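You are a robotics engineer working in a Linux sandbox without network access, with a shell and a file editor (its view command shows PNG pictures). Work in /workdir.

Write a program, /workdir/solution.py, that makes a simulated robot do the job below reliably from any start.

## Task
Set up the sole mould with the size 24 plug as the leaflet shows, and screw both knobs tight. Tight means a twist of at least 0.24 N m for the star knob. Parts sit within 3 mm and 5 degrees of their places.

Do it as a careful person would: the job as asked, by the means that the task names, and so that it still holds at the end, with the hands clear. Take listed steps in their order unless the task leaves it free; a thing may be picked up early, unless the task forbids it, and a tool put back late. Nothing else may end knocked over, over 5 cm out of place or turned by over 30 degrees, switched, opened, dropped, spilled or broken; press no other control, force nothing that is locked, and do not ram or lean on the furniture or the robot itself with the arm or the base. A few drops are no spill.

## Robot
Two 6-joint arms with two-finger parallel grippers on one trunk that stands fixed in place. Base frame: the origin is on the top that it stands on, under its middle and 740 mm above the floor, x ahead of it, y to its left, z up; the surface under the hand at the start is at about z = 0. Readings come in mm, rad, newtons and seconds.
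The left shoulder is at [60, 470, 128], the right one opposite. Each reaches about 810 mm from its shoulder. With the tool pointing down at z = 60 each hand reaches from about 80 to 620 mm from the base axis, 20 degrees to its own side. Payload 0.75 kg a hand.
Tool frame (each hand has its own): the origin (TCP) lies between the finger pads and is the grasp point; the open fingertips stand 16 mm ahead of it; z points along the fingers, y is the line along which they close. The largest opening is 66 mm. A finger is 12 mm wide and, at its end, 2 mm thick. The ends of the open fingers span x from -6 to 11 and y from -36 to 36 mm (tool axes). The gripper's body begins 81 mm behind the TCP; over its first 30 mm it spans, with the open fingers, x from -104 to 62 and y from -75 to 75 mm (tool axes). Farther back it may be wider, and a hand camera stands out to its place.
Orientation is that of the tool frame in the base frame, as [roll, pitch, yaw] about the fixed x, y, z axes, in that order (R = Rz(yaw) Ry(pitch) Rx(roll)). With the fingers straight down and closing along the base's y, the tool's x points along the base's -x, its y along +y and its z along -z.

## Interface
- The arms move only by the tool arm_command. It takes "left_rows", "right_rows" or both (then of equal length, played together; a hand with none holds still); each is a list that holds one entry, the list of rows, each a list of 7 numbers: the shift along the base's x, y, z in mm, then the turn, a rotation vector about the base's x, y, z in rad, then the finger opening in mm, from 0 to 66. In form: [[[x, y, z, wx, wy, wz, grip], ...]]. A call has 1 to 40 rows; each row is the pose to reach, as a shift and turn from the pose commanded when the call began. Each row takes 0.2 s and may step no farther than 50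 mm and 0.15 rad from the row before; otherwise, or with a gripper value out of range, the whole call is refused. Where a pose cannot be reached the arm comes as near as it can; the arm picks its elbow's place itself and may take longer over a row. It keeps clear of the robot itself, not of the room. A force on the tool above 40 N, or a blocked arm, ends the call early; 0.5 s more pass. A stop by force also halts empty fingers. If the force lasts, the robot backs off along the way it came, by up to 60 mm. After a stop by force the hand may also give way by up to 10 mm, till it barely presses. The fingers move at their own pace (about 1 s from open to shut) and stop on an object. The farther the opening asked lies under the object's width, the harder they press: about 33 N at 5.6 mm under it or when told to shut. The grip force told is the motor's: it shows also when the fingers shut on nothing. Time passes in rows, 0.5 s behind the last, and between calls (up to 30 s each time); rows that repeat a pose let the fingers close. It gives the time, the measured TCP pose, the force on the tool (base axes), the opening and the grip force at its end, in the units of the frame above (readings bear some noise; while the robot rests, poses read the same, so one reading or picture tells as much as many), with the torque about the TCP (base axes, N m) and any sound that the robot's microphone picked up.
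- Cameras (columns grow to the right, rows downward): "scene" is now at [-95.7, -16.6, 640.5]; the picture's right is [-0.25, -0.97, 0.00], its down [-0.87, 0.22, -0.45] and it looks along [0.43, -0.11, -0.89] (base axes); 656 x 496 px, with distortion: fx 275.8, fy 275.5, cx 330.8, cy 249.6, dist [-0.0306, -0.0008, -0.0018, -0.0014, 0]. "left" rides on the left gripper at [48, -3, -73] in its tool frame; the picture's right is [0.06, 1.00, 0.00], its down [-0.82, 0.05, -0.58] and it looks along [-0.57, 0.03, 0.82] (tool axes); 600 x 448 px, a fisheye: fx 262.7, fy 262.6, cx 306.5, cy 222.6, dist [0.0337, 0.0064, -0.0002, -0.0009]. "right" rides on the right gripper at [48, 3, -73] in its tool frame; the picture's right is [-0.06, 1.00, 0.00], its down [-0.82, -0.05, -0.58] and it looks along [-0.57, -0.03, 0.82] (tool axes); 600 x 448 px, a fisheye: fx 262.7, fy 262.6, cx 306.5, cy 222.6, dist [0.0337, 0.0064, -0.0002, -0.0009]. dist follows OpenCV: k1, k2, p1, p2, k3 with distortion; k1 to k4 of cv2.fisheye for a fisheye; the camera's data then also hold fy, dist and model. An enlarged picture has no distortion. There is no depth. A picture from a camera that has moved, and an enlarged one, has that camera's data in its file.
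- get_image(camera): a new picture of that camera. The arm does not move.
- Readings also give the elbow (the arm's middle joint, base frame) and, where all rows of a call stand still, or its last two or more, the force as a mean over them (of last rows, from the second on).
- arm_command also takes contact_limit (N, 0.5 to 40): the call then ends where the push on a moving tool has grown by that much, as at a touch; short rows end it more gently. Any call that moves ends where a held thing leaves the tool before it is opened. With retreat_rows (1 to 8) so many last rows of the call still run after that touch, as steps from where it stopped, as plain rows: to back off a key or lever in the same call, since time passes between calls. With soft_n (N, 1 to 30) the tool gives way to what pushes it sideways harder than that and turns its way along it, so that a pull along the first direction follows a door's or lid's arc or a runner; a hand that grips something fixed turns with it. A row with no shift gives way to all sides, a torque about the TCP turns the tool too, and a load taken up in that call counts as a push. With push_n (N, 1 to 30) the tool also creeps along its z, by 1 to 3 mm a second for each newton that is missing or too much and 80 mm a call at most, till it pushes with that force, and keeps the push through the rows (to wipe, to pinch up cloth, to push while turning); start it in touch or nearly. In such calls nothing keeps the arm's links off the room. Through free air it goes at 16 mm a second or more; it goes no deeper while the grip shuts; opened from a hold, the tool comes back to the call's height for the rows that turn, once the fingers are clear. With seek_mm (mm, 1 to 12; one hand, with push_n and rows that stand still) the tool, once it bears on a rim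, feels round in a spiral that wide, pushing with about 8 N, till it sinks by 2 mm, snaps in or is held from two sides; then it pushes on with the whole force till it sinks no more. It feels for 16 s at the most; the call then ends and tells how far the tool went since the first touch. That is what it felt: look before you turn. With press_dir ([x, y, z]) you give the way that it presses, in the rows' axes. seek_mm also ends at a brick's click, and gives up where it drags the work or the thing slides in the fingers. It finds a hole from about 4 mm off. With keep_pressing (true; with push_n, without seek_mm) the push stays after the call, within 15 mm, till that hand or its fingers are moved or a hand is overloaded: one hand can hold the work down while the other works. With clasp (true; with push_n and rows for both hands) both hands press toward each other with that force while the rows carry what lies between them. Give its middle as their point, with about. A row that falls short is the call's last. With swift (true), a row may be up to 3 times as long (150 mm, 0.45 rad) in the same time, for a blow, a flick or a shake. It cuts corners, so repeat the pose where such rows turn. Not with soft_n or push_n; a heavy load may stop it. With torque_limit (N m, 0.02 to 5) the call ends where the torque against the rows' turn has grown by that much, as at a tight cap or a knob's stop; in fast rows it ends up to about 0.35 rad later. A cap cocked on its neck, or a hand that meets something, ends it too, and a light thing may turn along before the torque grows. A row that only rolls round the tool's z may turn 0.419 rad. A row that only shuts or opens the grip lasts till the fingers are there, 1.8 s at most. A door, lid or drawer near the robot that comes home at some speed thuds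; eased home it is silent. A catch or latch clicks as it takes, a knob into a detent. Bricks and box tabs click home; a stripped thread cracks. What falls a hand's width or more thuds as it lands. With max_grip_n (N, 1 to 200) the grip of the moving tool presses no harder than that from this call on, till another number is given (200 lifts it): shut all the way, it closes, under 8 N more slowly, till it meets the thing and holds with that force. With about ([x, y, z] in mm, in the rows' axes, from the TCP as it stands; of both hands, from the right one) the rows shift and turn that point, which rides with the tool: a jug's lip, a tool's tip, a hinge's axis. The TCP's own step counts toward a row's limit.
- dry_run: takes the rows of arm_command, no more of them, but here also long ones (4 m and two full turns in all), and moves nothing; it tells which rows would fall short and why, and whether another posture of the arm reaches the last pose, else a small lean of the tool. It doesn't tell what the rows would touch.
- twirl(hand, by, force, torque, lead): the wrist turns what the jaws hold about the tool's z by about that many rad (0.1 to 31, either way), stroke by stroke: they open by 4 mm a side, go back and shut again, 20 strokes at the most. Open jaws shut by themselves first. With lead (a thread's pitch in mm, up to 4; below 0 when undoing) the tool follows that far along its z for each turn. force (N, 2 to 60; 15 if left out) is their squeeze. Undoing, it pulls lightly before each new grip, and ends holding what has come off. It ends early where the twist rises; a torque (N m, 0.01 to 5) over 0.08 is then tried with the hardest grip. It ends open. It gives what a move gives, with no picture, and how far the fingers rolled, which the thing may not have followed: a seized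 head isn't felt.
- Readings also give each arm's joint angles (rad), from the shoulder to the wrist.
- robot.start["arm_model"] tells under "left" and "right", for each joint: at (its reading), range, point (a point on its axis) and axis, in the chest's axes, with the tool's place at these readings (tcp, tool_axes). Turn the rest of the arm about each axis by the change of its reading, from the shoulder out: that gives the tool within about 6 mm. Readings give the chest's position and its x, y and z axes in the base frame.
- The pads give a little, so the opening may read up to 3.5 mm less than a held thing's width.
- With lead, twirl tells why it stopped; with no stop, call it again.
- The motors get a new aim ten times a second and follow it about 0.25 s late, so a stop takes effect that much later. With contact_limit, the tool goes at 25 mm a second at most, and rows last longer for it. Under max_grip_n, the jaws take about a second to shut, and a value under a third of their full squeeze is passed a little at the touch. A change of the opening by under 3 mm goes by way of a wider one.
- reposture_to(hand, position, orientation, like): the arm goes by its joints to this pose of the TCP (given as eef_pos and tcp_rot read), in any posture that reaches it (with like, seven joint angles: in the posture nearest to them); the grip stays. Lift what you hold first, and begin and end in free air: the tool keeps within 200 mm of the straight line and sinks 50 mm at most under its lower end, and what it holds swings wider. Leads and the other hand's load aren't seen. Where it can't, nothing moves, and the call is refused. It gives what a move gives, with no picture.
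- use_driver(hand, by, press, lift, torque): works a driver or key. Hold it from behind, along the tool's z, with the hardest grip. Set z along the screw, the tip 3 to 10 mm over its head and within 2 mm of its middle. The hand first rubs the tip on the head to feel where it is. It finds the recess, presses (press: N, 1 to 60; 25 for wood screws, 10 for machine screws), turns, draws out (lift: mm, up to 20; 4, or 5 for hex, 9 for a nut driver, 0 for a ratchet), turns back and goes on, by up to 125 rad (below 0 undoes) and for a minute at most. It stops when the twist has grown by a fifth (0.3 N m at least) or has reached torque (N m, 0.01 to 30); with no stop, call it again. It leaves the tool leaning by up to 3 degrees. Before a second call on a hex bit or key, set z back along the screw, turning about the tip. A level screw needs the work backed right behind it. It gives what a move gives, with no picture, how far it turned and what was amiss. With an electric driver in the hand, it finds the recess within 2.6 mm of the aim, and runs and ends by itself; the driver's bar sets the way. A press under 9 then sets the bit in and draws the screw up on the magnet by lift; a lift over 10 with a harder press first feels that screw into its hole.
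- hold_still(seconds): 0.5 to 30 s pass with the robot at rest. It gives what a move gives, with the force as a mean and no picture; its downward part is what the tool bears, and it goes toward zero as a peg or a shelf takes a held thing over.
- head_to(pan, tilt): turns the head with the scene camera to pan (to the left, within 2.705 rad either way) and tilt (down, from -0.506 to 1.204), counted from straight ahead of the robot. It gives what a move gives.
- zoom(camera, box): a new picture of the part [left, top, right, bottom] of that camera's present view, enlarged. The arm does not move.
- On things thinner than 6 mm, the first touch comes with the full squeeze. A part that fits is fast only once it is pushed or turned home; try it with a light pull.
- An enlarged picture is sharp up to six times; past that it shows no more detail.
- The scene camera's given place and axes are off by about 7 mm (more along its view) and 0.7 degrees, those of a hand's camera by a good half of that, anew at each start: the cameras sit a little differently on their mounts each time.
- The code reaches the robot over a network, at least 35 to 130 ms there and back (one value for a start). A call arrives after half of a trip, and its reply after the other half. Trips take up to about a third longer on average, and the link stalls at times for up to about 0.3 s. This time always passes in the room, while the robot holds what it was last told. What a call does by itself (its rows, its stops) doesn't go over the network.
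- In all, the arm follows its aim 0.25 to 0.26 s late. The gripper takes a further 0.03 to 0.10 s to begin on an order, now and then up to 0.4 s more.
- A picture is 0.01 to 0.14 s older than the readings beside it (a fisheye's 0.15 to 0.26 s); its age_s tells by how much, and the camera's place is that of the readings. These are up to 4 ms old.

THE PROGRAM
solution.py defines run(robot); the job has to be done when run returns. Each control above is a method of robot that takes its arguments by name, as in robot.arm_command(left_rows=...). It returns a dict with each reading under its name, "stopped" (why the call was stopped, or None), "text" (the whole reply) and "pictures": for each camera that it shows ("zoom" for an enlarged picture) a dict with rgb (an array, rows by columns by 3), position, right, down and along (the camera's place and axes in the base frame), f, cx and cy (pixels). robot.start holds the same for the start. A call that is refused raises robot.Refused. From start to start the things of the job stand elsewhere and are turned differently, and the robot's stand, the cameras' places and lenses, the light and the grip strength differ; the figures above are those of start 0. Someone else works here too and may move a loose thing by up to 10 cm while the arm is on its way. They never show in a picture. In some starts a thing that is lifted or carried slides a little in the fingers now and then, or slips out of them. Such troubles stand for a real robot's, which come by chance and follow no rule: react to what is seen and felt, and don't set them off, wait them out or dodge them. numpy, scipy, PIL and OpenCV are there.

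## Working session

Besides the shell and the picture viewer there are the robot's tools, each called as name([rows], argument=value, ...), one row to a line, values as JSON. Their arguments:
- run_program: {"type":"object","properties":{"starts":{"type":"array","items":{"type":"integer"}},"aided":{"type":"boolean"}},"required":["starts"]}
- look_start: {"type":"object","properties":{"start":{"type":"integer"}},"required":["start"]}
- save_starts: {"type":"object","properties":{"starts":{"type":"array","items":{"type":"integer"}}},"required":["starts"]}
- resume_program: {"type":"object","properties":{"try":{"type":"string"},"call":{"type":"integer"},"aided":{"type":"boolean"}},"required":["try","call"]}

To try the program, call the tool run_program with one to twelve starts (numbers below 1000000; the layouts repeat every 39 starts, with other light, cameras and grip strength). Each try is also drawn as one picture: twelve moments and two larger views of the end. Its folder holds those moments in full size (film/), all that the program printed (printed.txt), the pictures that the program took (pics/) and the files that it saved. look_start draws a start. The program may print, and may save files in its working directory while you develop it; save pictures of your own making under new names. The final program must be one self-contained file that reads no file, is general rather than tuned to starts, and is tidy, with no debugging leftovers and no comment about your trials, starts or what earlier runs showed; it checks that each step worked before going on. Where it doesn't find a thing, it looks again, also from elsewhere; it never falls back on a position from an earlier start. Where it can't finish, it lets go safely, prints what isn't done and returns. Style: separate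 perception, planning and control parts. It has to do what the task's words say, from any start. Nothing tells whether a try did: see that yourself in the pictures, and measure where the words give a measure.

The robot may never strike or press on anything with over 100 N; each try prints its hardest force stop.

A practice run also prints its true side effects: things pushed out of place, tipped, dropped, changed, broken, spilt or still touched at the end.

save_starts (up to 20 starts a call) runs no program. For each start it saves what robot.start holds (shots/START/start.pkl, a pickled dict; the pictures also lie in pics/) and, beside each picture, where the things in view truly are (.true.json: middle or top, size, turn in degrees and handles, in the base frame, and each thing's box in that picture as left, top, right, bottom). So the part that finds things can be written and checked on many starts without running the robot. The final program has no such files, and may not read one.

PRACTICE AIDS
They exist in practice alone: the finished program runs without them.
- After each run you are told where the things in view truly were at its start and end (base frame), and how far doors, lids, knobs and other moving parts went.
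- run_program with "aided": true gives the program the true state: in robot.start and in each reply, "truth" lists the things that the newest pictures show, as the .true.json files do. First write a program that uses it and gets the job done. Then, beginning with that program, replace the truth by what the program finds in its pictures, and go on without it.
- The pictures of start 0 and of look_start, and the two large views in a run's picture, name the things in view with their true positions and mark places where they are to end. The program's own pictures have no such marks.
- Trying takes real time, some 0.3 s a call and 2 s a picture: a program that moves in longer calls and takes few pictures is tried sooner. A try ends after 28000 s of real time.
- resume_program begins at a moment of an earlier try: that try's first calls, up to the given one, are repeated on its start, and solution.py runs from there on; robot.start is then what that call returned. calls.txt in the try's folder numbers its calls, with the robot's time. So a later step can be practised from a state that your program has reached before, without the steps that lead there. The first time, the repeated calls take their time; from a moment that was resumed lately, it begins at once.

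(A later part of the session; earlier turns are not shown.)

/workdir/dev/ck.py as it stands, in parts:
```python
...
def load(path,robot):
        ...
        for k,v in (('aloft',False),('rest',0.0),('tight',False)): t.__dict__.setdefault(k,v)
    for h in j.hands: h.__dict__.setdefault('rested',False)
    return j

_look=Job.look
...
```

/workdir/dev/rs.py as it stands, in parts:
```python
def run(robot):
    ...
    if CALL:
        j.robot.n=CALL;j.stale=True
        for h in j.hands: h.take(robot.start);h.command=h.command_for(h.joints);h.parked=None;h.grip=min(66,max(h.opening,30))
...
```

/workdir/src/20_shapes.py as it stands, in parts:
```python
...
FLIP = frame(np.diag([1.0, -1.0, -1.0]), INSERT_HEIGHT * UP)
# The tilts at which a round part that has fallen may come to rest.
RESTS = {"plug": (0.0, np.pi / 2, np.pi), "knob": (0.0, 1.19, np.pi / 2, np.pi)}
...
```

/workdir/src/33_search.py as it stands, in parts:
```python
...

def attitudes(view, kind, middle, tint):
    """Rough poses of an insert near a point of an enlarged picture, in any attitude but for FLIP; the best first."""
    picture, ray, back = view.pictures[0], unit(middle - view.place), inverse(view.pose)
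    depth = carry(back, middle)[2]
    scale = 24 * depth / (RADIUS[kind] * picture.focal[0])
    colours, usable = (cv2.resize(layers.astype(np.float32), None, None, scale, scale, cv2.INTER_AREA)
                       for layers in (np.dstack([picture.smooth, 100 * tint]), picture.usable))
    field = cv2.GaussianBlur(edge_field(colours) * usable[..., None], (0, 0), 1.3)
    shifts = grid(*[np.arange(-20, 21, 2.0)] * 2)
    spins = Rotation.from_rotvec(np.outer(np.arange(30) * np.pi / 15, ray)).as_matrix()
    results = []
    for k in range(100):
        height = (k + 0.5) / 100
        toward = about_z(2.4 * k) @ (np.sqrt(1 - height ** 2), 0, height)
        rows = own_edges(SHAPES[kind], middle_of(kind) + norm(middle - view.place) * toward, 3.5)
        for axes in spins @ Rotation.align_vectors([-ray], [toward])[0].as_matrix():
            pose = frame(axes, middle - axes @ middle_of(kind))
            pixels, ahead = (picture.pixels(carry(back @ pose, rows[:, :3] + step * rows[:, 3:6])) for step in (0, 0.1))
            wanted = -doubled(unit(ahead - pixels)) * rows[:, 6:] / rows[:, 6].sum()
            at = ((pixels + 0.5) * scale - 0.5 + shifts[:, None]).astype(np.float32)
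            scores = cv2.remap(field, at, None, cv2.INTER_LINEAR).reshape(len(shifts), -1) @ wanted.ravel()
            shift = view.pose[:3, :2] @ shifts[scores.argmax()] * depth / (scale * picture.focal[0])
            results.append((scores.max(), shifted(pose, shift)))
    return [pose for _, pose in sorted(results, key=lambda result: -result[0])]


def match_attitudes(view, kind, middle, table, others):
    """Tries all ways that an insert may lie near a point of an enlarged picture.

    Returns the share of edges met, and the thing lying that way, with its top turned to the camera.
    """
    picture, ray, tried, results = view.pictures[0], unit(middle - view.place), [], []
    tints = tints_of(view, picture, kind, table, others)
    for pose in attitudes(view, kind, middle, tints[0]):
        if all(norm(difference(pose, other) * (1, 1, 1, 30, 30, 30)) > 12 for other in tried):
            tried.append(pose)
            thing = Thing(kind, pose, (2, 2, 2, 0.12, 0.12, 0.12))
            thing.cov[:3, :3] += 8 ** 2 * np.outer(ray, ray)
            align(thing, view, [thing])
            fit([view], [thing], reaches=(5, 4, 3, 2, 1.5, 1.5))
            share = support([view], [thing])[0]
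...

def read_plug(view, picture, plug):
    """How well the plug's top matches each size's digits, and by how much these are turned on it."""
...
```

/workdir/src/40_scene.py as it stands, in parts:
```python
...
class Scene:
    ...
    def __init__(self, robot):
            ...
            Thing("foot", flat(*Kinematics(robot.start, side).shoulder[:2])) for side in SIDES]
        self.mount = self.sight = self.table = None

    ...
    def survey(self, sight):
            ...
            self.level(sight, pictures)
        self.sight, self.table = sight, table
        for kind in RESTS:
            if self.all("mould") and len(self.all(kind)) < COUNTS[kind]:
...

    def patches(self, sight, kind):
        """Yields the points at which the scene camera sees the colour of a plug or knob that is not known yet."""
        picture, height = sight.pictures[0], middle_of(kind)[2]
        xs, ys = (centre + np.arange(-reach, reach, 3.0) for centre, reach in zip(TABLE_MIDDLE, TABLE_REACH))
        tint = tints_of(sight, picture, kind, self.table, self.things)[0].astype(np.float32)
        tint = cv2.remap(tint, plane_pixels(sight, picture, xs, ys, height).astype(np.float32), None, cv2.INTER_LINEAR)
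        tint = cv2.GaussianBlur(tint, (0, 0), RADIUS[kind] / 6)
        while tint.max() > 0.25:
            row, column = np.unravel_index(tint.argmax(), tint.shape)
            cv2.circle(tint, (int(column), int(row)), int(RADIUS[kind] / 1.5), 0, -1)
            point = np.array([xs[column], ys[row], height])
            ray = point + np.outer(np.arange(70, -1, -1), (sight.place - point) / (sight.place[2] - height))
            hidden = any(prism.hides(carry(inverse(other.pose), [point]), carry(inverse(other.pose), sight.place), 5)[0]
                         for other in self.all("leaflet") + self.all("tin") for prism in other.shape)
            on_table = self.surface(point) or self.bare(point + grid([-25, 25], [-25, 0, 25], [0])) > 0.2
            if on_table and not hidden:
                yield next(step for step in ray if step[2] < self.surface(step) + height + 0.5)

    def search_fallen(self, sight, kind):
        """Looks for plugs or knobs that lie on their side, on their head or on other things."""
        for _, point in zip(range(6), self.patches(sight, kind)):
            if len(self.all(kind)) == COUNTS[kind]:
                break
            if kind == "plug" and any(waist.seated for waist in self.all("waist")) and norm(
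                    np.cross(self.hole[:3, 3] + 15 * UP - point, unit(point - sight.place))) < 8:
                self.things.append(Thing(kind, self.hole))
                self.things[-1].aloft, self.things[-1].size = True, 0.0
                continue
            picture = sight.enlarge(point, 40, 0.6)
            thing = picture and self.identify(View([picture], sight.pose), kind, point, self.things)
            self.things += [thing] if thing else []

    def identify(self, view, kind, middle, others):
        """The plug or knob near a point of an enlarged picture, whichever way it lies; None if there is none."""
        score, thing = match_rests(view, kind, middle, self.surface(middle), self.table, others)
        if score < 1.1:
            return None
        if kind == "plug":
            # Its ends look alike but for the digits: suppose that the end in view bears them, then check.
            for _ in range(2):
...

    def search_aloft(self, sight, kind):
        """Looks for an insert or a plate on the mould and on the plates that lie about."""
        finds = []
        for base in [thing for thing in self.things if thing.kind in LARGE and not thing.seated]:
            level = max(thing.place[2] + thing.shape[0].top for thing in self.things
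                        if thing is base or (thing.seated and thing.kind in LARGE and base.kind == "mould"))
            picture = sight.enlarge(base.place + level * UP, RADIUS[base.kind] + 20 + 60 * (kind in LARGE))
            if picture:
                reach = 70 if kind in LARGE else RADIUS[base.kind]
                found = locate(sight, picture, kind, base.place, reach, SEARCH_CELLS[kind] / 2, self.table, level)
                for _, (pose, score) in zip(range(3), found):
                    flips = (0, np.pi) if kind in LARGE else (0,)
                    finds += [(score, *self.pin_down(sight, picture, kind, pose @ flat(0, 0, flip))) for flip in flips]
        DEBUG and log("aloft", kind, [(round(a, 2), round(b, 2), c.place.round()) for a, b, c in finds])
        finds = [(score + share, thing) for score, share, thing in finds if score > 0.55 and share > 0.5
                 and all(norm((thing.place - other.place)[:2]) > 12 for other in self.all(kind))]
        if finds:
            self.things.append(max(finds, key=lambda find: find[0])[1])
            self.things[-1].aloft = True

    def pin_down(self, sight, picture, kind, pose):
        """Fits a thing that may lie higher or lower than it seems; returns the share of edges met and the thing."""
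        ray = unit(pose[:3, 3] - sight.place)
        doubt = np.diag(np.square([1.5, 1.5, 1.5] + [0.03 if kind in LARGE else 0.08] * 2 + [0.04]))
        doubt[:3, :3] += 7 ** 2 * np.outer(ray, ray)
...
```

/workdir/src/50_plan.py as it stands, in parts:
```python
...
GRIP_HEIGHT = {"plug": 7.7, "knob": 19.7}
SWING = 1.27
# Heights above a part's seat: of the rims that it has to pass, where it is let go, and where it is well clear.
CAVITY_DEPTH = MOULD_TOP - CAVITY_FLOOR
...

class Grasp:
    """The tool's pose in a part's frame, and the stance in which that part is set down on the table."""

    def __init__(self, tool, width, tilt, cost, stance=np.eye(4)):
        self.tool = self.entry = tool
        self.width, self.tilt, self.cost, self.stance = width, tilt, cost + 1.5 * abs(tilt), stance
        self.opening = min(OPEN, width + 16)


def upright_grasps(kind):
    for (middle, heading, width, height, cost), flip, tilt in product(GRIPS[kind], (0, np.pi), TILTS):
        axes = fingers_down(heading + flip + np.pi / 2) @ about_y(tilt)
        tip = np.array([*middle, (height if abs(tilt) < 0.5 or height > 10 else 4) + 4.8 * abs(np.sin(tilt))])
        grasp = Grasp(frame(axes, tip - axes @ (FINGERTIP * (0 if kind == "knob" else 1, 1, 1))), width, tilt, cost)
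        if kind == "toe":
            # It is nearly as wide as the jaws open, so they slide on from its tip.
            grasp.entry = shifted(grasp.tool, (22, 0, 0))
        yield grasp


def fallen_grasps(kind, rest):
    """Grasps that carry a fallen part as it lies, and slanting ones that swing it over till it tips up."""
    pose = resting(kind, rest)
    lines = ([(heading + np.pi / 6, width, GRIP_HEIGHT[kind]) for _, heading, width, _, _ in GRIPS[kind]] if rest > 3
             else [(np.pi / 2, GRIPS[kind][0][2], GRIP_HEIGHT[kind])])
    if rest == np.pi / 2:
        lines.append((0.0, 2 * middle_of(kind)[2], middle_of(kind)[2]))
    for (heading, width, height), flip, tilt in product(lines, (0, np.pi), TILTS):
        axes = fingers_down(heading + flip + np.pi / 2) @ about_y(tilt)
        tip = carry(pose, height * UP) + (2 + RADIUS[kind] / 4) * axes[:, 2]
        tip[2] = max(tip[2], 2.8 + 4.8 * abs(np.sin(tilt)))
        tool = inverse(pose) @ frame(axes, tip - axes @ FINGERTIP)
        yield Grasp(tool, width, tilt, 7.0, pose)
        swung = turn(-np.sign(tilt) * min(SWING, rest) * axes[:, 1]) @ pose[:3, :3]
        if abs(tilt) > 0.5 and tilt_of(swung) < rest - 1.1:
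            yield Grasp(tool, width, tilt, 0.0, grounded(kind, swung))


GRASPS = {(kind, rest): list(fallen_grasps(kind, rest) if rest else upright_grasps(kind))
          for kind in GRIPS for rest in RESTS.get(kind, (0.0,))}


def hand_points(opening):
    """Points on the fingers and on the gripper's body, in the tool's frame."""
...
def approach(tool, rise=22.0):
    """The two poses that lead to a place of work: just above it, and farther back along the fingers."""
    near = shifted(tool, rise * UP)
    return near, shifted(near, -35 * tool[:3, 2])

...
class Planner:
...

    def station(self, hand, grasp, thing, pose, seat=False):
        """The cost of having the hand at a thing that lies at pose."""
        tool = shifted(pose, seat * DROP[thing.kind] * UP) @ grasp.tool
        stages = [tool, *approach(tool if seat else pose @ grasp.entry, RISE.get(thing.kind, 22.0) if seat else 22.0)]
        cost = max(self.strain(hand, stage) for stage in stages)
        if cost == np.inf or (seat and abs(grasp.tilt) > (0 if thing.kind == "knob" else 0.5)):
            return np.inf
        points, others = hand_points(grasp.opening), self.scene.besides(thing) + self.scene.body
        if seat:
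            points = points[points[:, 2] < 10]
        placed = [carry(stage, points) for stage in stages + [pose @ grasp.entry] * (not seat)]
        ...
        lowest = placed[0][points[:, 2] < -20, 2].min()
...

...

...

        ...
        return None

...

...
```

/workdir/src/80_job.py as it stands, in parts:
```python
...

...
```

View /tmp/a.png

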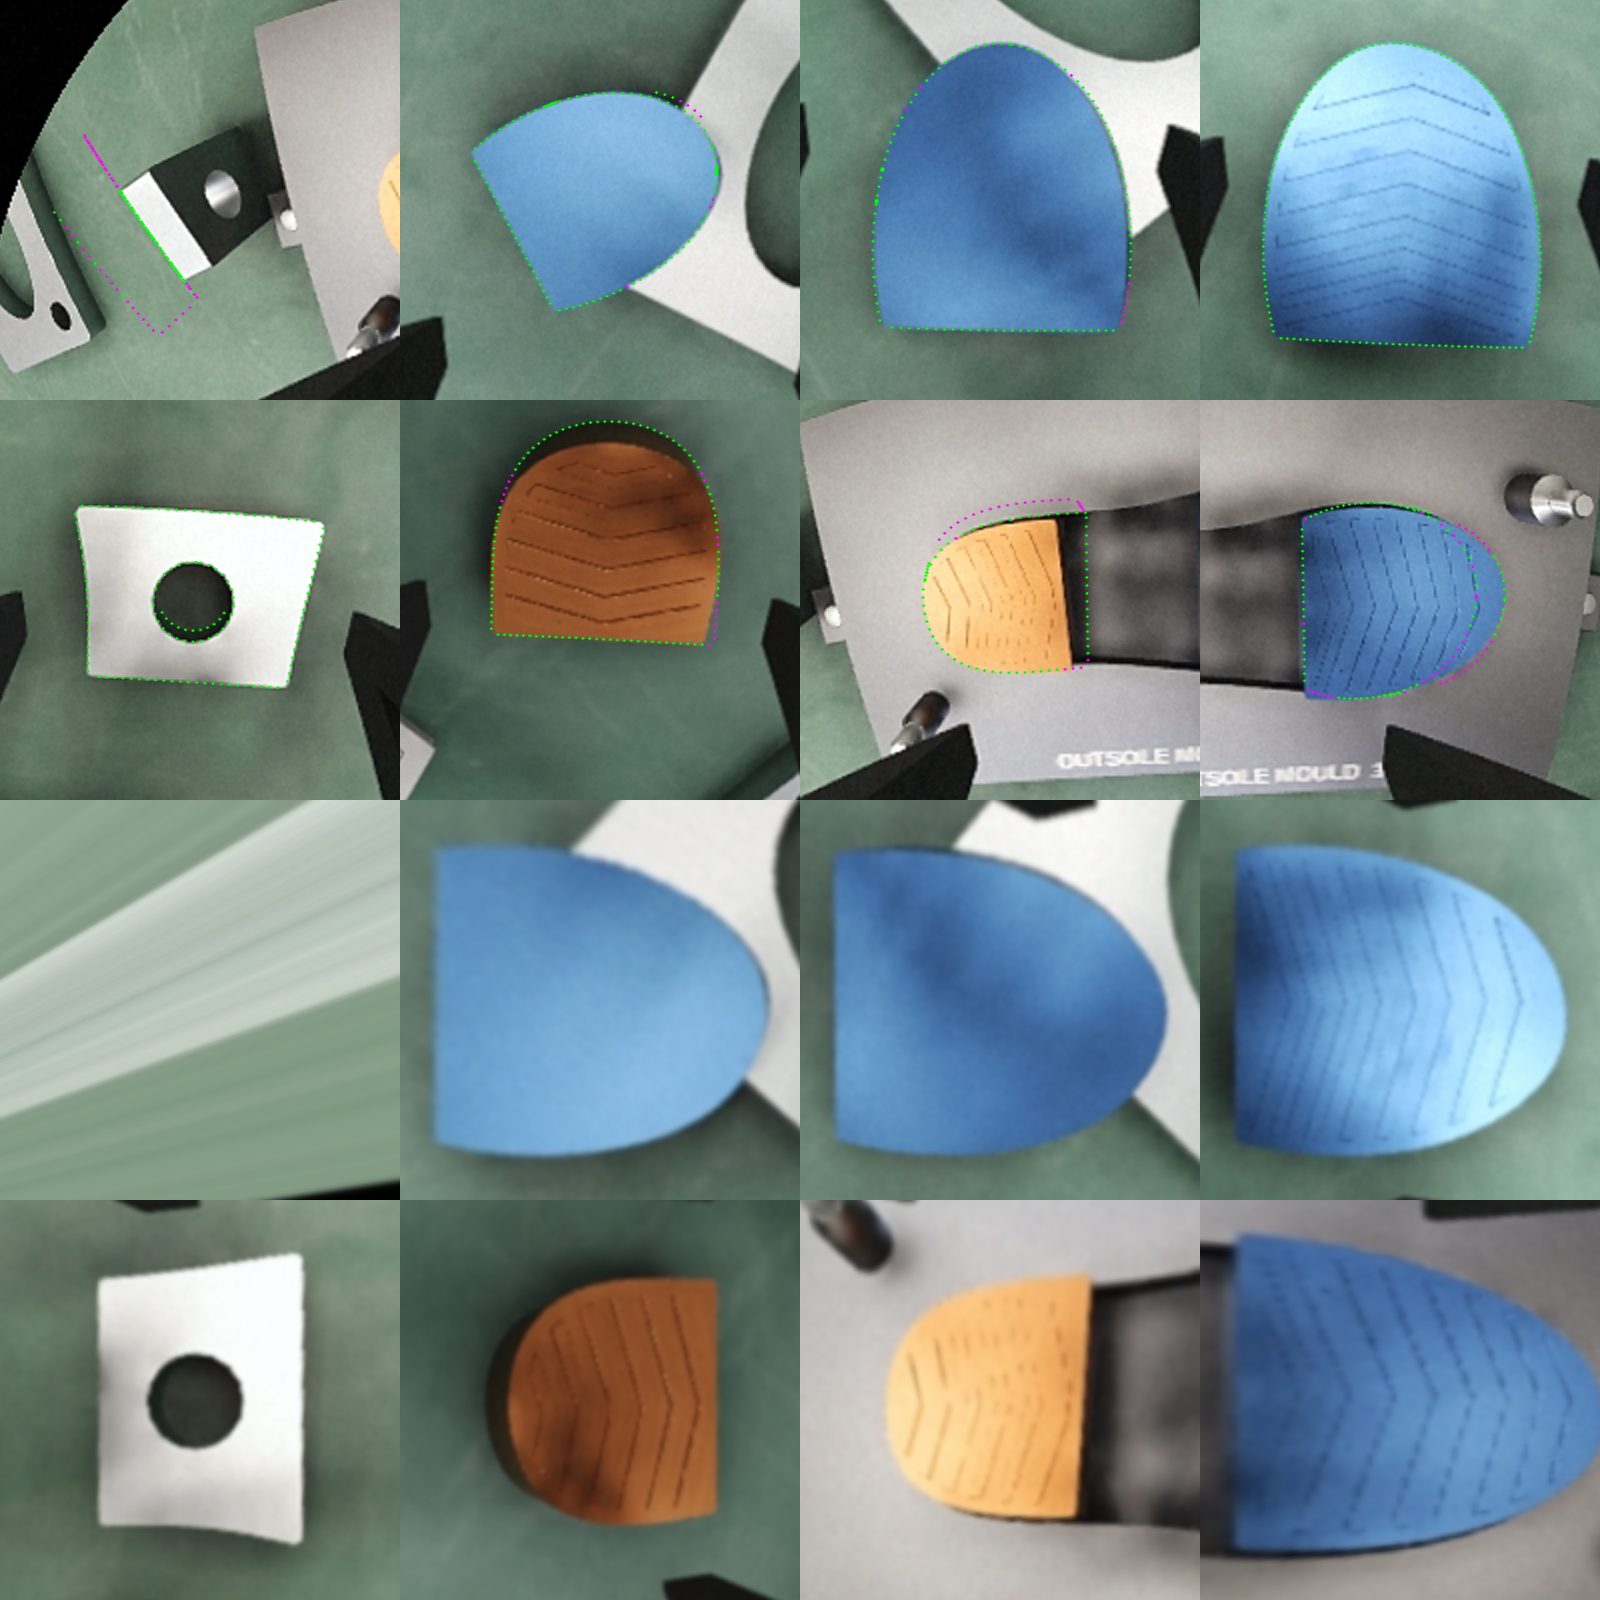

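```bash
cd /workdir/dev; export OMP_NUM_THREADS=1; python3 - <<'E'
from ed import *
between('33_search.py','def attitudes(','def read_plug(','''def attitudes(view, kind, middle, tint):
    """Rough poses of an insert near a point of an enlarged picture, in any attitude but for FLIP; the best first."""
    picture, back = view.pictures[0], inverse(view.pose)
    depth = carry(back, middle)[2]
    scale = 24 * depth / (RADIUS[kind] * picture.focal[0])
    colours, usable = (cv2.resize(layers.astype(np.float32), None, None, scale, scale, cv2.INTER_AREA)
                       for layers in (np.dstack([picture.smooth, 100 * tint]), picture.usable))
    field = cv2.GaussianBlur(edge_field(colours) * usable[..., None], (0, 0), 1.2)
    shifts = grid(*[np.arange(-20, 21, 2.0)] * 2)
    edges, results = {}, []
    for tilt, spin in product(np.linspace(0, np.pi / 2, 7), np.arange(28) * np.pi / 14):
        for heading in np.linspace(0, 2 * np.pi, max(1, round(26 * np.sin(tilt))), endpoint=False):
            axes = about_z(heading) @ about_y(tilt) @ about_z(spin)
            pose = frame(axes, middle - axes @ middle_of(kind))
            eye = carry(inverse(pose), view.place)
            cell = tuple(np.rint(6 * unit(eye - middle_of(kind))))
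            rows = edges[cell] = edges[cell] if cell in edges else own_edges(SHAPES[kind], eye, 3.5)
            pixels, ahead = (picture.pixels(carry(back @ pose, rows[:, :3] + step * rows[:, 3:6])) for step in (0, 0.1))
            wanted = -doubled(unit(ahead - pixels)) * rows[:, 6:] / (rows[:, 6].sum() + 40)
            at = ((pixels + 0.5) * scale - 0.5 + shifts[:, None]).astype(np.float32)
            scores = cv2.remap(field, at, None, cv2.INTER_LINEAR).reshape(len(shifts), -1) @ wanted.ravel()
            shift = view.pose[:3, :2] @ shifts[scores.argmax()] * depth / (scale * picture.focal[0])
            results.append((scores.max() * (1.1 if tilt == 0 else 1), shifted(pose, shift)))
    return [pose for _, pose in sorted(results, key=lambda result: -result[0])]


def tread(view, insert):
    """How much more the face that is in view shows the chevrons of a tread than their mirror image."""
    picture, (x, y) = view.pictures[0], np.meshgrid(np.arange(-45, 45, 0.3), np.arange(-30, 30, 0.3))
    height = INSERT_HEIGHT * (carry(inverse(insert.pose), view.place)[2] > INSERT_HEIGHT / 2)

    def lines(slope):
        face = np.dstack([x - slope * abs(y), y, np.full(x.shape, height)])
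        pixels = picture.pixels(carry(inverse(view.pose) @ insert.pose, face))
        light = np.log(10 + picture.colours(pixels).mean(-1))
        inside = (insert.shape[0].depth_at(face) > 4) & picture.shows(pixels)
        return np.sum(cv2.blur((light - cv2.GaussianBlur(light, (9, 1), 0)) * inside, (1, 25)) ** 2) + 1e-9

    return lines(CHEVRON) / lines(-CHEVRON)


def match_attitudes(view, kind, middle, table, others):
    """Tries all ways that an insert may lie near a point of an enlarged picture.

    Returns the share of its edges that were met, and the thing lying that way.
    """
    picture, ray = view.pictures[0], unit(middle - view.place)
    tint = tints_of(view, picture, kind, table, others)[0]

    def match(pose, spread):
        thing = Thing(kind, pose, spread * np.array([2, 2, 2, 0.1, 0.1, 0.1]))
        thing.cov[:3, :3] += (8 * spread) ** 2 * np.outer(ray, ray)
        align(thing, view, [thing])
        fit([view], [thing], reaches=(4, 3, 2, 2, 1.5, 1.5))
        share = support([view], [thing])[0]
        return share + paint_match(view, picture, thing, [tint]) / 2, share, thing

    def best(results):
        return max(results, key=lambda result: result[0])

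    rough = []
    for pose in attitudes(view, kind, middle, tint):
        if len(rough) < 24 and all(norm(difference(pose, other) * (1, 1, 1, 30, 30, 30)) > 9 for other in rough):
            rough.append(pose)
    results = [match(pose, 1.0) for pose in rough]
    DEBUG and log("  attitudes", kind, [(round(float(a), 2), round(float(b), 2), round(float(tilt_of(t.pose)), 1)) for a, b, t in sorted(results, key=lambda r: -r[0])[:6]])
    pose = best(results)[2].pose
    faces = [best(match(start, spread) for spread in (0.3, 0.6, 1.2)) for start in (pose, pose @ FLIP)]
    faces.sort(key=lambda face: -carry(inverse(face[2].pose), view.place)[2])
    DEBUG and log("  faces", [(round(float(a), 3), round(float(b), 3), round(float(tilt_of(t.pose)), 2)) for a, b, t in faces], "tread %.2f" % tread(view, faces[0][2]))
    return (best(faces) if kind == "waist" else faces[int(tread(view, faces[0][2]) < 1.6)])[1:]


''')
sub('20_shapes.py','''# The tilts at which a round''','''# The slope of the tread's lines on the tops of heel and toe.
CHEVRON = 0.27
# The tilts at which a round''')
# ---------- scene
sub('40_scene.py','self.mount = self.sight = self.table = None','self.mount = self.sight = self.first_sight = self.table = None')
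sub('40_scene.py','''        self.sight, self.table = sight, table
''','''        self.sight, self.first_sight, self.table = sight, self.first_sight or sight, table
''')
between('40_scene.py','    def patches(','    def search_fallen(','''    def patches(self, sight, kind):
        """Yields the points at which the scene camera sees the colour of a small part that is not known yet."""
        picture, height = sight.pictures[0], middle_of(kind)[2]
        xs, ys = (centre + np.arange(-reach, reach, 3.0) for centre, reach in zip(TABLE_MIDDLE, TABLE_REACH))
        others = [thing for thing in self.things if thing.kind not in LARGE]
        tint = tints_of(sight, picture, kind, self.table, others)[0].astype(np.float32)
        tint = cv2.remap(tint, plane_pixels(sight, picture, xs, ys, height).astype(np.float32), None, cv2.INTER_LINEAR)
        if kind in INSERTS:
            now, first = (view.pictures[0].colours(plane_pixels(view, view.pictures[0], xs, ys, height))
                          / view.table_colour() for view in (sight, self.first_sight))
            tint = tint * np.clip(norm(now - first) / 0.15 - 1, 0, 1)
        tint = cv2.GaussianBlur(tint, (0, 0), RADIUS[kind] / 6)
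        while tint.max() > 0.25:
            row, column = np.unravel_index(tint.argmax(), tint.shape)
            cv2.circle(tint, (int(column), int(row)), int(RADIUS[kind] / 1.5), 0, -1)
            point = np.array([xs[column], ys[row], height])
            ray = point + np.outer(np.arange(70, -1, -1), (sight.place - point) / (sight.place[2] - height))
            hidden = any(prism.hides(carry(inverse(other.pose), [point]), carry(inverse(other.pose), sight.place), 5)[0]
                         for other in self.all("leaflet") + self.all("tin") for prism in other.shape)
            on_table = self.surface(point) or self.bare(point + grid([-25, 25], [-25, 0, 25], [0])) > 0.2
            if (on_table or kind in INSERTS) and not hidden:
                yield next(step for step in ray if step[2] < self.surface(step) + height + 0.5)

    def search_tumbled(self, sight, kind):
        """Looks, where the table has changed, for an insert that may lie any way up and on other things."""
        upright, self.things = self.all(kind), self.besides(*self.all(kind))
        finds = [(0.6, thing) for thing in upright]
        for _, point in zip(range(4), self.patches(sight, kind)):
            picture = sight.enlarge(point, 60, 0.8)
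            DEBUG and log("  patch", point.round())
            if picture:
                finds.append(match_attitudes(View([picture], sight.pose), kind, point, self.table, self.things))
                finds[-1][1].aloft = True
                if finds[-1][0] > 0.75:
                    break
        share, thing = max(finds, key=lambda find: find[0], default=(0, None))
        self.things += [thing] if share > 0.5 else []

''')
sub('40_scene.py','''        """The plug or knob near a point of an enlarged picture, whichever way it lies; None if there is none."""
''','''        """The small part near a point of an enlarged picture, whichever way it lies; None if there is none."""
        if kind in INSERTS:
            share, thing = match_attitudes(view, kind, middle, self.table, others)
            thing.put_to_rest()
            DEBUG and log("  identified", round(share, 2), thing.middle.round(1), "tilt %.2f" % tilt_of(thing.pose), thing.aloft)
            return thing if share > 0.66 else None
''')
between('40_scene.py','    def search_aloft(','    def pin_down(','''    def search_aloft(self, sight, kind):
        """Looks for a plate on the mould and on the other plate."""
        finds = []
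        for base in [thing for thing in self.things if thing.kind in LARGE and not thing.seated]:
            level = max(thing.place[2] + thing.shape[0].top for thing in self.things
                        if thing is base or (thing.seated and thing.kind in LARGE and base.kind == "mould"))
            picture = sight.enlarge(base.place + level * UP, RADIUS[base.kind] + 80)
            if picture:
                found = locate(sight, picture, kind, base.place, 70, SEARCH_CELLS[kind] / 2, self.table, level)
                for (_, (pose, score)), flip in product(zip(range(3), found), (0, np.pi)):
                    finds.append((score, *self.pin_down(sight, picture, kind, pose @ flat(0, 0, flip))))
        DEBUG and log("aloft", kind, [(round(a, 2), round(b, 2), c.place.round()) for a, b, c in finds])
        finds = [(score + share, thing) for score, share, thing in finds if score > 0.55 and share > 0.5]
        if finds:
            self.things.append(max(finds, key=lambda find: find[0])[1])
            self.things[-1].aloft = True

''')
sub('40_scene.py','[1.5, 1.5, 1.5] + [0.03 if kind in LARGE else 0.08] * 2 + [0.04]','[1.5, 1.5, 1.5, 0.03, 0.03, 0.04]')
# ---------- plan
between('50_plan.py','class Grasp:','def hand_points(','''class Grasp:
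    """The tool's pose in a part's frame, and the stance in which that part is set down on the table.

    The tool comes down at entry, and goes on from there.
    """

    def __init__(self, tool, width, cost, stance=np.eye(4), entry=None):
        self.tool, self.entry = tool, tool if entry is None else entry
        self.width, self.cost, self.stance = width, cost, stance
        self.opening = min(OPEN, width + 16) if width else 0.0


def slant(tool):
    return np.pi - tilt_of(tool)


def upright_grasps(kind):
    for (middle, heading, width, height, cost), flip, tilt in product(GRIPS[kind], (0, np.pi), TILTS):
        axes = fingers_down(heading + flip + np.pi / 2) @ about_y(tilt)
        tip = np.array([*middle, (height if abs(tilt) < 0.5 or height > 10 else 4) + 4.8 * abs(np.sin(tilt))])
        tool = frame(axes, tip - axes @ (FINGERTIP * (0 if kind == "knob" else 1, 1, 1)))
        # The toe is nearly as wide as the jaws open, so they slide on from its tip.
        yield Grasp(tool, width, cost, entry=shifted(tool, (22, 0, 0)) if kind == "toe" else None)


def fallen_grasps(kind, rest):
    """Grasps that carry a fallen plug or knob as it lies, and slanting ones that swing it over till it tips up."""
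    pose = resting(kind, rest)
    lines = ([(heading + np.pi / 6, width, GRIP_HEIGHT[kind]) for _, heading, width, _, _ in GRIPS[kind]] if rest > 3
             else [(np.pi / 2, GRIPS[kind][0][2], GRIP_HEIGHT[kind])])
    if rest == np.pi / 2:
        lines.append((0.0, 2 * middle_of(kind)[2], middle_of(kind)[2]))
    for (heading, width, height), flip, tilt in product(lines, (0, np.pi), TILTS):
        axes = fingers_down(heading + flip + np.pi / 2) @ about_y(tilt)
        tip = carry(pose, height * UP) + (2 + RADIUS[kind] / 4) * axes[:, 2]
        tip[2] = max(tip[2], 2.8 + 4.8 * abs(np.sin(tilt)))
        tool = inverse(pose) @ frame(axes, tip - axes @ FINGERTIP)
        yield Grasp(tool, width, CARRY_COST, pose)
        swung = turn(-np.sign(tilt) * min(SWING, rest) * axes[:, 1]) @ pose[:3, :3]
        if abs(tilt) > 0.5 and tilt_of(swung) < rest - 1.1:
            yield Grasp(tool, width, 0.0, grounded(kind, swung))


def edge_grasps(kind):
    """Grasps across an insert's thickness, which set it down leaning so that it falls flat with its top up."""
    prism = SHAPES[kind][0]
    for heading, flip in product(np.arange(24) * np.pi / 12, (1, -1)):
        out = about_z(heading)[:, 0]
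        rim = max(run for run in np.arange(0, 50, 0.5) if prism.depth_at(run * out) > 0)
        axes = np.c_[np.cross(flip * UP, -out), flip * UP, -out]
        tip = middle_of(kind) + (rim - (10.5 if kind == "waist" else 16)) * out
        yield Grasp(frame(axes, tip - axes @ FINGERTIP), INSERT_HEIGHT, 0.0,
                    grounded(kind, about_y(-LEAN) @ about_z(-heading)))


def overturned_grasps(kind):
    """Slanting grasps that swing an overturned insert onto a straight side, and grasps that carry it as it lies."""
    outline = SHAPES[kind][0].loops[0][0]
    for grasp in upright_grasps(kind):
        tool, entry = FLIP @ grasp.tool, FLIP @ grasp.entry
        swung = turn(1.5 * unit(np.cross(-UP, -grasp.tool[:3, 2] * (-1, -1, 1)))) @ FLIP[:3, :3]
        heights = outline @ swung[2, :2]
        if slant(grasp.tool) > 0.5 and np.sum(heights < heights.min() + 0.8) > 36:
            yield Grasp(tool, grasp.width, grasp.cost, grounded(kind, swung), entry)
        yield Grasp(tool, grasp.width, CARRY_COST, FLIP, entry)


GRASPS = {(kind, rest): list(fallen_grasps(kind, rest) if rest else upright_grasps(kind))
          for kind in GRIPS for rest in RESTS.get(kind, (0.0,))}
GRASPS.update({(kind, np.pi / 2): [*edge_grasps(kind), *upright_grasps(kind)] for kind in INSERTS})
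GRASPS.update({(kind, np.pi): [*overturned_grasps(kind), *edge_grasps(kind)] for kind in INSERTS})


''')
sub('50_plan.py','''SWING = 1.27
''','''# How far a fallen plug or knob is swung over, and the tilt at which an insert is left to fall flat.
SWING, LEAN = 1.27, 0.92
CARRY_COST = 7.0
''')
sub('50_plan.py','''    near = shifted(tool, rise * UP)
''','''    near = shifted(tool, rise * unit(UP - tool[2, 1] * tool[:3, 1]))
''')
between('50_plan.py','    def station(','    def feasible(','''    def station(self, hand, grasp, thing, pose, seat=False):
        """The cost of having the hand at a thing that lies at pose."""
        tool = shifted(pose, seat * DROP[thing.kind] * UP) @ grasp.tool
        if slant(tool) > (1.0 if not seat else 0.05 if thing.kind == "knob" else 0.5):
            return np.inf
        stages = [tool, *approach(tool if seat else pose @ grasp.entry, RISE.get(thing.kind, 22.0) if seat else 22.0)]
        cost = max(self.strain(hand, stage) for stage in stages)
        if cost == np.inf:
            return np.inf
        points, others = hand_points(grasp.opening), self.scene.besides(thing) + self.scene.body
        if seat:
            points = points[points[:, 2] < 10]
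        placed = [carry(stage, points) for stage in stages + [pose @ grasp.entry] * (not seat)]
        gap = min(min(clearance(where, others), self.room(where)) for where in placed)
        heights = np.min([where[:, 2] for where in placed], 0)
        lowest = heights[points[:, 2] < -20].min()
        if min(gap, lowest - 8, heights.min()) < 0.5:
            return np.inf
        return cost + grasp.cost / 2 + 0.75 * slant(tool) + 0.12 * (12 - min(gap, lowest)) * (not seat or gap < 2.5)

    def allowed(self, hand, grasp, pose, spare):
        """Asks the robot whether the arm keeps clear of its own body there, with some room to spare."""
        for tool in [pose @ grasp.tool, pose @ grasp.entry][:1 + (grasp.entry is not grasp.tool)]:
            body = min(self.scene.body, key=lambda part: norm((part.place - tool[:3, 3])[:2]))
            away = (tool[:3, 3] - body.place) * (1, 1, 0)
            way = [shifted(tool, 100 * (unit(away) + UP)), approach(tool)[1], shifted(tool, -spare * unit(away))]
            if norm(away) < 220 and not hand.can_reach(way):
                return False
        return True

''')
sub('50_plan.py','''        for cost, hand, grasp in self.feasible(thing, options):
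            goal = self.relay_spot(thing, (hand, grasp), (hand, grasp if grasp in swings else swings[0]))
            if goal is not None:
                return Move(cost, thing, hand, grasp, goal, False)
        return None
''','''        for cost, hand, grasp in self.feasible(thing, options):
            goal = self.relay_spot(thing, (hand, grasp), (hand, grasp if grasp in swings else swings[0]))
            if goal is not None:
                return Move(cost, thing, hand, grasp, goal, False)
        return None

    def remoteness(self, places, hands):
        """How far places lie from the part of the table where the hands work at ease."""
        return 3 * np.maximum(0, 190 - norm(places)) + sum(
            np.maximum(0, abs(norm(places - hand.arm.shoulder[:2]) - 400) - 90) ** 2 / 20 for hand in hands)

    def shove(self, thing, avoid=()):
        """The best push with shut fingers that brings a thing which cannot be gripped into the open, or None."""
        others, body = self.scene.besides(thing) + self.scene.body, carry(thing.pose, part_points(thing.kind))
        middle, back, options = thing.middle, inverse(thing.pose), []
        for way in (about_z(k * np.pi / 8)[:, 0] for k in range(16)):
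            gaps = [clearance(body + run * way, others) for run in np.linspace(0, SHOVE + 10, 6)]
            if min(gaps[1:]) < min(gaps[0], 4) - 0.5:
                continue
            behind = body[norm(np.cross(body - middle, way)[:, 2:]) < 9]
            start = middle + (min((behind - middle) @ way) - 18) * way
            start[2] = behind[:, 2].min() + 7
            for hand, heading, tilt in product(self.hands, np.arange(8) * np.pi / 4, TILTS[:9]):
                axes = fingers_down(heading) @ about_y(tilt)
                entry = frame(axes, start - axes @ FINGERTIP)
                grasp = Grasp(back @ shifted(entry, (SHOVE + 14) * way), 0.0, 0.0, entry=back @ entry)
                cost = self.station(hand, grasp, thing, thing.pose) + 0.2 * (12 - gaps[-1])
                if cost < np.inf and clearance(carry(entry, hand_points(0)), [thing]) > 3:
                    options.append((cost + self.remoteness((middle + SHOVE * way)[:2], [hand]) / 150, hand, grasp))
        return next((Move(cost, thing, hand, grasp, None, False) for cost, hand, grasp in self.feasible(thing, options)), None)
''')
sub('50_plan.py','def shove(self, thing, avoid=()):','def shove(self, thing):')
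sub('50_plan.py','CARRY_COST = 7.0\n','CARRY_COST = 7.0\nSHOVE = 45.0\n')
sub('50_plan.py','''        order = sum(np.maximum(0, abs(norm(spots - hand.arm.shoulder[:2]) - 400) - 90) ** 2 for hand, _ in (giver, taker))
        order = order / 20 + norm(spots - thing.place[:2]) + norm(spots - self.scene.mould.place[:2]) / 2
        order += 3 * np.maximum(0, 190 - norm(spots))
''','''        order = self.remoteness(spots, (giver[0], taker[0]))
        order += norm(spots - thing.place[:2]) + norm(spots - self.scene.mould.place[:2]) / 2
''')
sub('50_plan.py','''            above = carry(thing.pose, [middle_of(thing.kind), (0, 0, thing.shape[-1].top)])
            tool = frame(axes, above[above[:, 2].argmax()] + 15 * UP - 55 * axes[:, 2])
''','''            tool = frame(axes, (*thing.middle[:2], summit + 15) - 55 * axes[:, 2])
''')
sub('50_plan.py','''at a plug that lies, from one of its ends."""
        options = []
''','''at one that has fallen, from its top or its bottom."""
        options, summit = [], carry(thing.pose, np.r_[part_points(thing.kind), [thing.shape[-1].top * UP]])[:, 2].max()
''')
# ---------- job
sub('80_job.py','''        self.stale = True
        self.done = 0''','''        self.stale = True
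        self.done = self.setbacks = 0''')
sub('80_job.py','''            if not self.stale and kind not in RESTS and not self.candidates(kind):
                self.scene.search_aloft(sight, kind)
''','''            if not self.stale and kind in LARGE and not self.candidates(kind):
                self.scene.search_aloft(sight, kind)
            if not self.stale and kind in INSERTS and (self.setbacks or not self.candidates(kind)):
                self.scene.search_tumbled(sight, kind)
''')
sub('80_job.py','''            if hand.held.rest:
                hand.held.unspin(before)''','''            if hand.held.rest and hand.held.kind in RESTS:
                hand.held.unspin(before)''')
between('80_job.py','    def pick(self','        DEBUG and log("  at"','''    def come_up_to(self, move, opening):
        hand, thing = move.hand, move.thing
        hand.grip = opening
        hand.follow(self.planner.route(hand, approach(thing.pose @ move.grasp.entry)[1]))
        self.look_at(hand, thing)

    def reach_in(self, hand, pose, grasp):
        hand.lower(approach(pose @ grasp.entry, 16.0)[0])
        hand.sink(pose @ grasp.entry)
        if grasp.entry is not grasp.tool:
            hand.go(pose @ grasp.tool, pace=15.0 if grasp.width else 6.0)

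    def shove(self, move):
        self.come_up_to(move, OPEN)
        move.hand.set_grip(0)
        move.hand.go(approach(move.thing.pose @ move.grasp.entry)[0])
        self.stale = True
        self.reach_in(move.hand, move.thing.pose, move.grasp)
        tool = move.hand.pose
        move.hand.go(*approach(shifted(tool, -8 * unit((tool - move.thing.pose @ move.grasp.entry)[:3, 3]))))
        move.hand.grip = OPEN

    def pick(self, move):
        hand, thing, grasp = move.hand, move.thing, move.grasp
        self.come_up_to(move, grasp.opening)
        hand.go(approach(thing.pose @ grasp.entry)[0])
        self.look_at(hand, thing, read=thing.kind == "plug" and not thing.rest)
        self.failed_grasps.append((hand, grasp))
        self.reach_in(hand, thing.pose, grasp)
''')
sub('80_job.py','''        height = max(rim - 3.2, self.release_height(hand))
''','''        height = max(0 if hand.held.kind == "plug" else rim - 3.2, self.release_height(hand))
''')
between('80_job.py','    def plug_sits(','    def close_up(','''    def plug_is_in(self, sight, plug):
        """Tells whether the plug's digits show flush with the waist insert, and if so notes how they stand."""
        flush = Thing("plug", self.scene.hole)
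        self.scene.read_size(sight, sight.pictures[-1], flush)
        if flush.size > 0:
            plug.pose, plug.aloft = flush.pose, False
        return flush.size > 0

    def turn_plug(self, hand, plug):
        """Turns the plug in its hole, under the fingertips, till its digits stand as the leaflet shows."""
        for _ in range(6):
            error = wrapped(yaw_of(plug.pose) - yaw_of(self.scene.mould.pose))
            DEBUG and log("  plug turned by %.1f" % np.degrees(error))
            if abs(error) < 0.05:
                plug.seated = True
                return
            tool = self.planner.over(hand, carry(plug.pose, plug.shape[0].top * UP))
            hand.grip = 8.0
            hand.go(shifted(tool, 20 * UP))
            for _ in range(2):
                hand.lower(shifted(tool, 4 * UP))
            hand.sink(shifted(tool, -2.5 * UP))
            hand.roll(np.clip(1.5 * error, -0.5, 0.5), 0.03)
            hand.lift(30)
            hand.set_grip(40)
            if not self.plug_is_in(self.close_up(hand, plug), plug):
                break
        raise Setback("the plug is turned in its hole")

''')
between('80_job.py','    def leave(','    # -- The knobs','''    def leave(self, hand, seat):
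        """Lets go of the part in its seat, and checks that it sits there."""
        thing = self.release(hand)
        thing.pose = flat(*thing.place[:2], yaw_of(thing.pose), seat[2, 3])
        hand.go(*approach(hand.pose, 16.0))
        if not (self.plug_is_in(self.close_up(hand, thing), thing) if thing.kind == "plug" else
                self.inspect(hand, thing, (0.8, 0.8, 1.2, 0.02, 0.02, 0.015)) and self.sits(thing)):
            raise Setback(f"the {NAMES[thing.kind]} does not sit in its place")
        return thing

    def visit(self, hand, tool, thing):
        """Looks closely at a part that may have fallen or lie on something; tells whether it is in its seat."""
        self.wake(hand)
        hand.grip = OPEN
        hand.follow(self.planner.route(hand, tool))
        if thing.kind in LARGE:
            if not self.inspect(hand, thing, thing.cov):
                raise Setback(f"the {NAMES[thing.kind]} is not where it seemed")
            return self.sits(thing)
        sight = self.close_up(hand, thing)
        if thing.kind == "plug" and thing.aloft and self.plug_is_in(sight, thing):
            return True
        found = self.scene.identify(View(sight.pictures[1:], sight.pose), thing.kind, thing.middle, self.scene.besides(thing))
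        if not found:
            raise Setback(f"the {NAMES[thing.kind]} is not where it seemed")
        vars(thing).update(vars(found))
        return thing.kind != "plug" and self.sits(thing)

''')
sub('80_job.py','if not grasp.tilt]','if slant(grasp.tool) < 0.05]')
between('80_job.py','        if not any(moves):','    def let_go(','''        if not any(moves):
            moves = [self.planner.shove(thing) for thing in things]
        if not any(moves):
            raise Setback(f"the {NAMES[things[0].kind]} is out of reach")
        move = min(filter(None, moves), key=lambda move: move.cost)
        DEBUG and log("MOVE", move.thing.kind, move.hand.side, round(move.cost, 2), "w", move.grasp.width, "slant %.2f" % slant(move.thing.pose @ move.grasp.tool), "rest", round(move.thing.rest, 1), move.final, move.thing.place.round(), move.goal is not None and (round(tilt_of(move.goal), 1), move.goal[:2, 3].round()))
        return move

    def place_part(self, kind):
        """Takes a part to its seat, by way of the table where one grasp cannot do it; returns hand and part."""
        for _ in range(9):
            things = self.find(kind)
            for thing in [thing for thing in things if thing.aloft or thing.rest or self.setbacks and kind in INSERTS][:1]:
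                hand, tool = self.planner.viewpoint(thing)
                if self.visit(hand, tool, thing):
                    return hand, thing
                self.park()
                things = [thing]
            move = self.plan(things)
            self.wake(move.hand)
            if move.goal is None:
                self.shove(move)
                continue
            self.pick(move)
            if move.final:
                self.insert(move.hand, move.goal)
                return move.hand, (self.start_knob if kind == "knob" else self.leave)(move.hand, move.goal)
            self.put_down(move.hand, move.goal)
        raise Setback(f"the {NAMES[kind]} cannot be brought to the mould")

    def fit_part(self, kind):
        hand, thing = self.place_part(kind)
        if kind == "knob":
            self.tighten(hand, thing)
        elif kind == "plug":
            self.turn_plug(hand, thing)

''')
between('80_job.py','        setbacks = 0\n        while','        return self.done ==','''        while self.done < len(STEPS) and self.setbacks < 8:
            try:
                self.fit_part(STEPS[self.done])
                print("Done:", NAMES[STEPS[self.done]])
                self.done, self.setbacks = self.done + 1, 0
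                self.failed_grasps.clear()
                DEBUG and CHECKPOINT(self)
            except (Setback, self.robot.Refused) as why:
                print("Setback:", why)
                self.setbacks += 1
                self.recover()
''')
sub('50_plan.py','''    def viewpoint(self''','''    def over(self, hand, point):
        """The pose, upright and turned about as the hand is now, that has the fingertips' middle at a point."""
        turns = sorted(np.arange(-6, 6) * np.pi / 6, key=abs)
        poses = [frame(axes, point - axes @ FINGERTIP) for axes in (fingers_down(yaw_of(hand.pose) + t) for t in turns)]
        return min(poses, key=lambda pose: self.strain(hand, pose) + abs(hand.joints_for(pose)[5] - hand.joints[5]) / 4)

    def viewpoint(self''')
s=open('ck.py').read()
s=s.replace("    for h in j.hands: h.__dict__.setdefault('rested',False)\n","    for h in j.hands: h.__dict__.setdefault('rested',False)\n    j.__dict__.setdefault('setbacks',0);j.scene.__dict__.setdefault('first_sight',j.scene.sight)\n")
open('ck.py','w').write(s)
s=open('rs.py').read().replace("j.stale=True","j.stale=True;j.setbacks=1");open('rs.py','w').write(s)
E
cat > t13.py <<'E'
from off import *
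for k in INSERTS:
    for r in (np.pi/2,np.pi):
        print(k,r,len(GRASPS[k,r]))
    for g in GRASPS[k,np.pi]:
        if g.cost<7 and g.width>20: print('  ',g.width,'pick slant %.2f'%slant(FLIP@g.tool),'put slant %.2f'%slant(g.stance@g.tool),'tilt %.2f'%tilt_of(g.stance),'up',g.stance[2,:3],'low',[carry(p@g.tool,hand_points(g.opening))[hand_points(0)[:,2]<-20,2].min().round() for p in (FLIP,g.stance)])
    for g in GRASPS[k,np.pi/2][:48:7]: print('  e',g.width,'put slant %.2f'%slant(g.stance@g.tool),'tilt %.2f'%tilt_of(g.stance),(g.stance@g.tool)[:3,3],carry(g.stance@g.tool,hand_points(g.opening))[:,2].min().round())
E
python3 t13.py
```

```text
heel 1.5707963267948966 92
heel 3.141592653589793 104
   48.8 pick slant 0.65 put slant 2.15 tilt 1.64 up [-1.   -0.   -0.07] low [np.float64(20.0), np.float64(-162.0)]
   48.8 pick slant 0.85 put slant 2.35 tilt 1.64 up [-1.   -0.   -0.07] low [np.float64(-8.0), np.float64(-175.0)]
   48.8 pick slant 0.65 put slant 2.15 tilt 1.64 up [-1.   -0.   -0.07] low [np.float64(27.0), np.float64(-123.0)]
   48.8 pick slant 0.85 put slant 2.35 tilt 1.64 up [-1.   -0.   -0.07] low [np.float64(7.0), np.float64(-141.0)]
   46.6 pick slant 0.65 put slant 2.15 tilt 1.64 up [ 0.   -1.   -0.07] low [np.float64(20.0), np.float64(-155.0)]
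   46.6 pick slant 0.65 put slant 2.15 tilt 1.64 up [-0.    1.   -0.07] low [np.float64(27.0), np.float64(-116.0)]
   46.6 pick slant 0.85 put slant 2.35 tilt 1.64 up [ 0.   -1.   -0.07] low [np.float64(-8.0), np.float64(-167.0)]
   46.6 pick slant 0.85 put slant 2.35 tilt 1.64 up [-0.    1.   -0.07] low [np.float64(7.0), np.float64(-134.0)]
   46.6 pick slant 0.65 put slant 2.15 tilt 1.64 up [-0.    1.   -0.07] low [np.float64(20.0), np.float64(-155.0)]
   46.6 pick slant 0.65 put slant 2.15 tilt 1.64 up [ 0.   -1.   -0.07] low [np.float64(27.0), np.float64(-115.0)]
   46.6 pick slant 0.85 put slant 2.35 tilt 1.64 up [-0.    1.   -0.07] low [np.float64(-8.0), np.float64(-167.0)]
   46.6 pick slant 0.85 put slant 2.35 tilt 1.64 up [ 0.   -1.   -0.07] low [np.float64(7.0), np.float64(-134.0)]
  e 15.7 put slant 0.65 tilt 0.92 [13.93  2.5  41.39] 18.0
  e 15.7 put slant 0.65 tilt 0.92 [19.69 -2.5  49.05] 26.0
  e 15.7 put slant 0.65 tilt 0.92 [14.24  2.5  47.15] 24.0
  e 15.7 put slant 0.65 tilt 0.92 [14.24 -2.5  49.2 ] 26.0
  e 15.7 put slant 0.65 tilt 0.92 [13.93  2.5  48.81] 25.0
  e 15.7 put slant 0.65 tilt 0.92 [13.63 -2.5  46.34] 23.0
  e 15.7 put slant 0.65 tilt 0.92 [19.69  2.5  49.75] 26.0
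toe 1.5707963267948966 70
toe 3.141592653589793 74
   61.5 pick slant 0.65 put slant 2.15 tilt 1.64 up [ 1.    0.   -0.07] low [np.float64(27.0), np.float64(-121.0)]
   61.5 pick slant 0.85 put slant 2.35 tilt 1.64 up [ 1.    0.   -0.07] low [np.float64(7.0), np.float64(-139.0)]
   61.5 pick slant 0.65 put slant 2.15 tilt 1.64 up [ 1.    0.   -0.07] low [np.float64(20.0), np.float64(-160.0)]
   61.5 pick slant 0.85 put slant 2.35 tilt 1.64 up [ 1.    0.   -0.07] low [np.float64(-8.0), np.float64(-173.0)]
  e 15.7 put slant 0.65 tilt 0.92 [19.69  2.5  56.95] 33.0
  e 15.7 put slant 0.65 tilt 0.92 [18.78 -2.5  64.95] 41.0
  e 15.7 put slant 0.65 tilt 0.92 [19.39  2.5  51.98] 28.0
  e 15.7 put slant 0.65 tilt 0.92 [23.02 -2.5  58.93] 35.0
  e 15.7 put slant 0.65 tilt 0.92 [23.02  2.5  61.29] 38.0
  e 15.7 put slant 0.65 tilt 0.92 [18.78 -2.5  53.04] 29.0
  e 15.7 put slant 0.65 tilt 0.92 [16.66  2.5  61.14] 38.0
waist 1.5707963267948966 92
waist 3.141592653589793 100
   52.0 pick slant 0.65 put slant 2.15 tilt 1.64 up [-1.   -0.   -0.07] low [np.float64(20.0), np.float64(-156.0)]
   52.0 pick slant 0.65 put slant 2.15 tilt 1.64 up [ 1.    0.   -0.07] low [np.float64(27.0), np.float64(-123.0)]
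   52.0 pick slant 0.85 put slant 2.35 tilt 1.64 up [-1.   -0.   -0.07] low [np.float64(-8.0), np.float64(-168.0)]
   52.0 pick slant 0.85 put slant 2.35 tilt 1.64 up [ 1.    0.   -0.07] low [np.float64(7.0), np.float64(-141.0)]
   52.0 pick slant 0.65 put slant 2.15 tilt 1.64 up [ 1.    0.   -0.07] low [np.float64(20.0), np.float64(-162.0)]
   52.0 pick slant 0.65 put slant 2.15 tilt 1.64 up [-1.   -0.   -0.07] low [np.float64(27.0), np.float64(-117.0)]
   52.0 pick slant 0.85 put slant 2.35 tilt 1.64 up [ 1.    0.   -0.07] low [np.float64(-8.0), np.float64(-174.0)]
   52.0 pick slant 0.85 put slant 2.35 tilt 1.64 up [-1.   -0.   -0.07] low [np.float64(7.0), np.float64(-135.0)]
  e 15.7 put slant 0.65 tilt 0.92 [15.75  2.5  41.79] 18.0
  e 15.7 put slant 0.65 tilt 0.92 [20.9  -2.5  57.25] 34.0
  e 15.7 put slant 0.65 tilt 0.92 [18.78  2.5  56.12] 33.0
  e 15.7 put slant 0.65 tilt 0.92 [17.57 -2.5  53.55] 30.0
  e 15.7 put slant 0.65 tilt 0.92 [17.57  2.5  53.62] 30.0
  e 15.7 put slant 0.65 tilt 0.92 [19.39 -2.5  56.96] 33.0
  e 15.7 put slant 0.65 tilt 0.92 [20.9   2.5  57.51] 34.0
```

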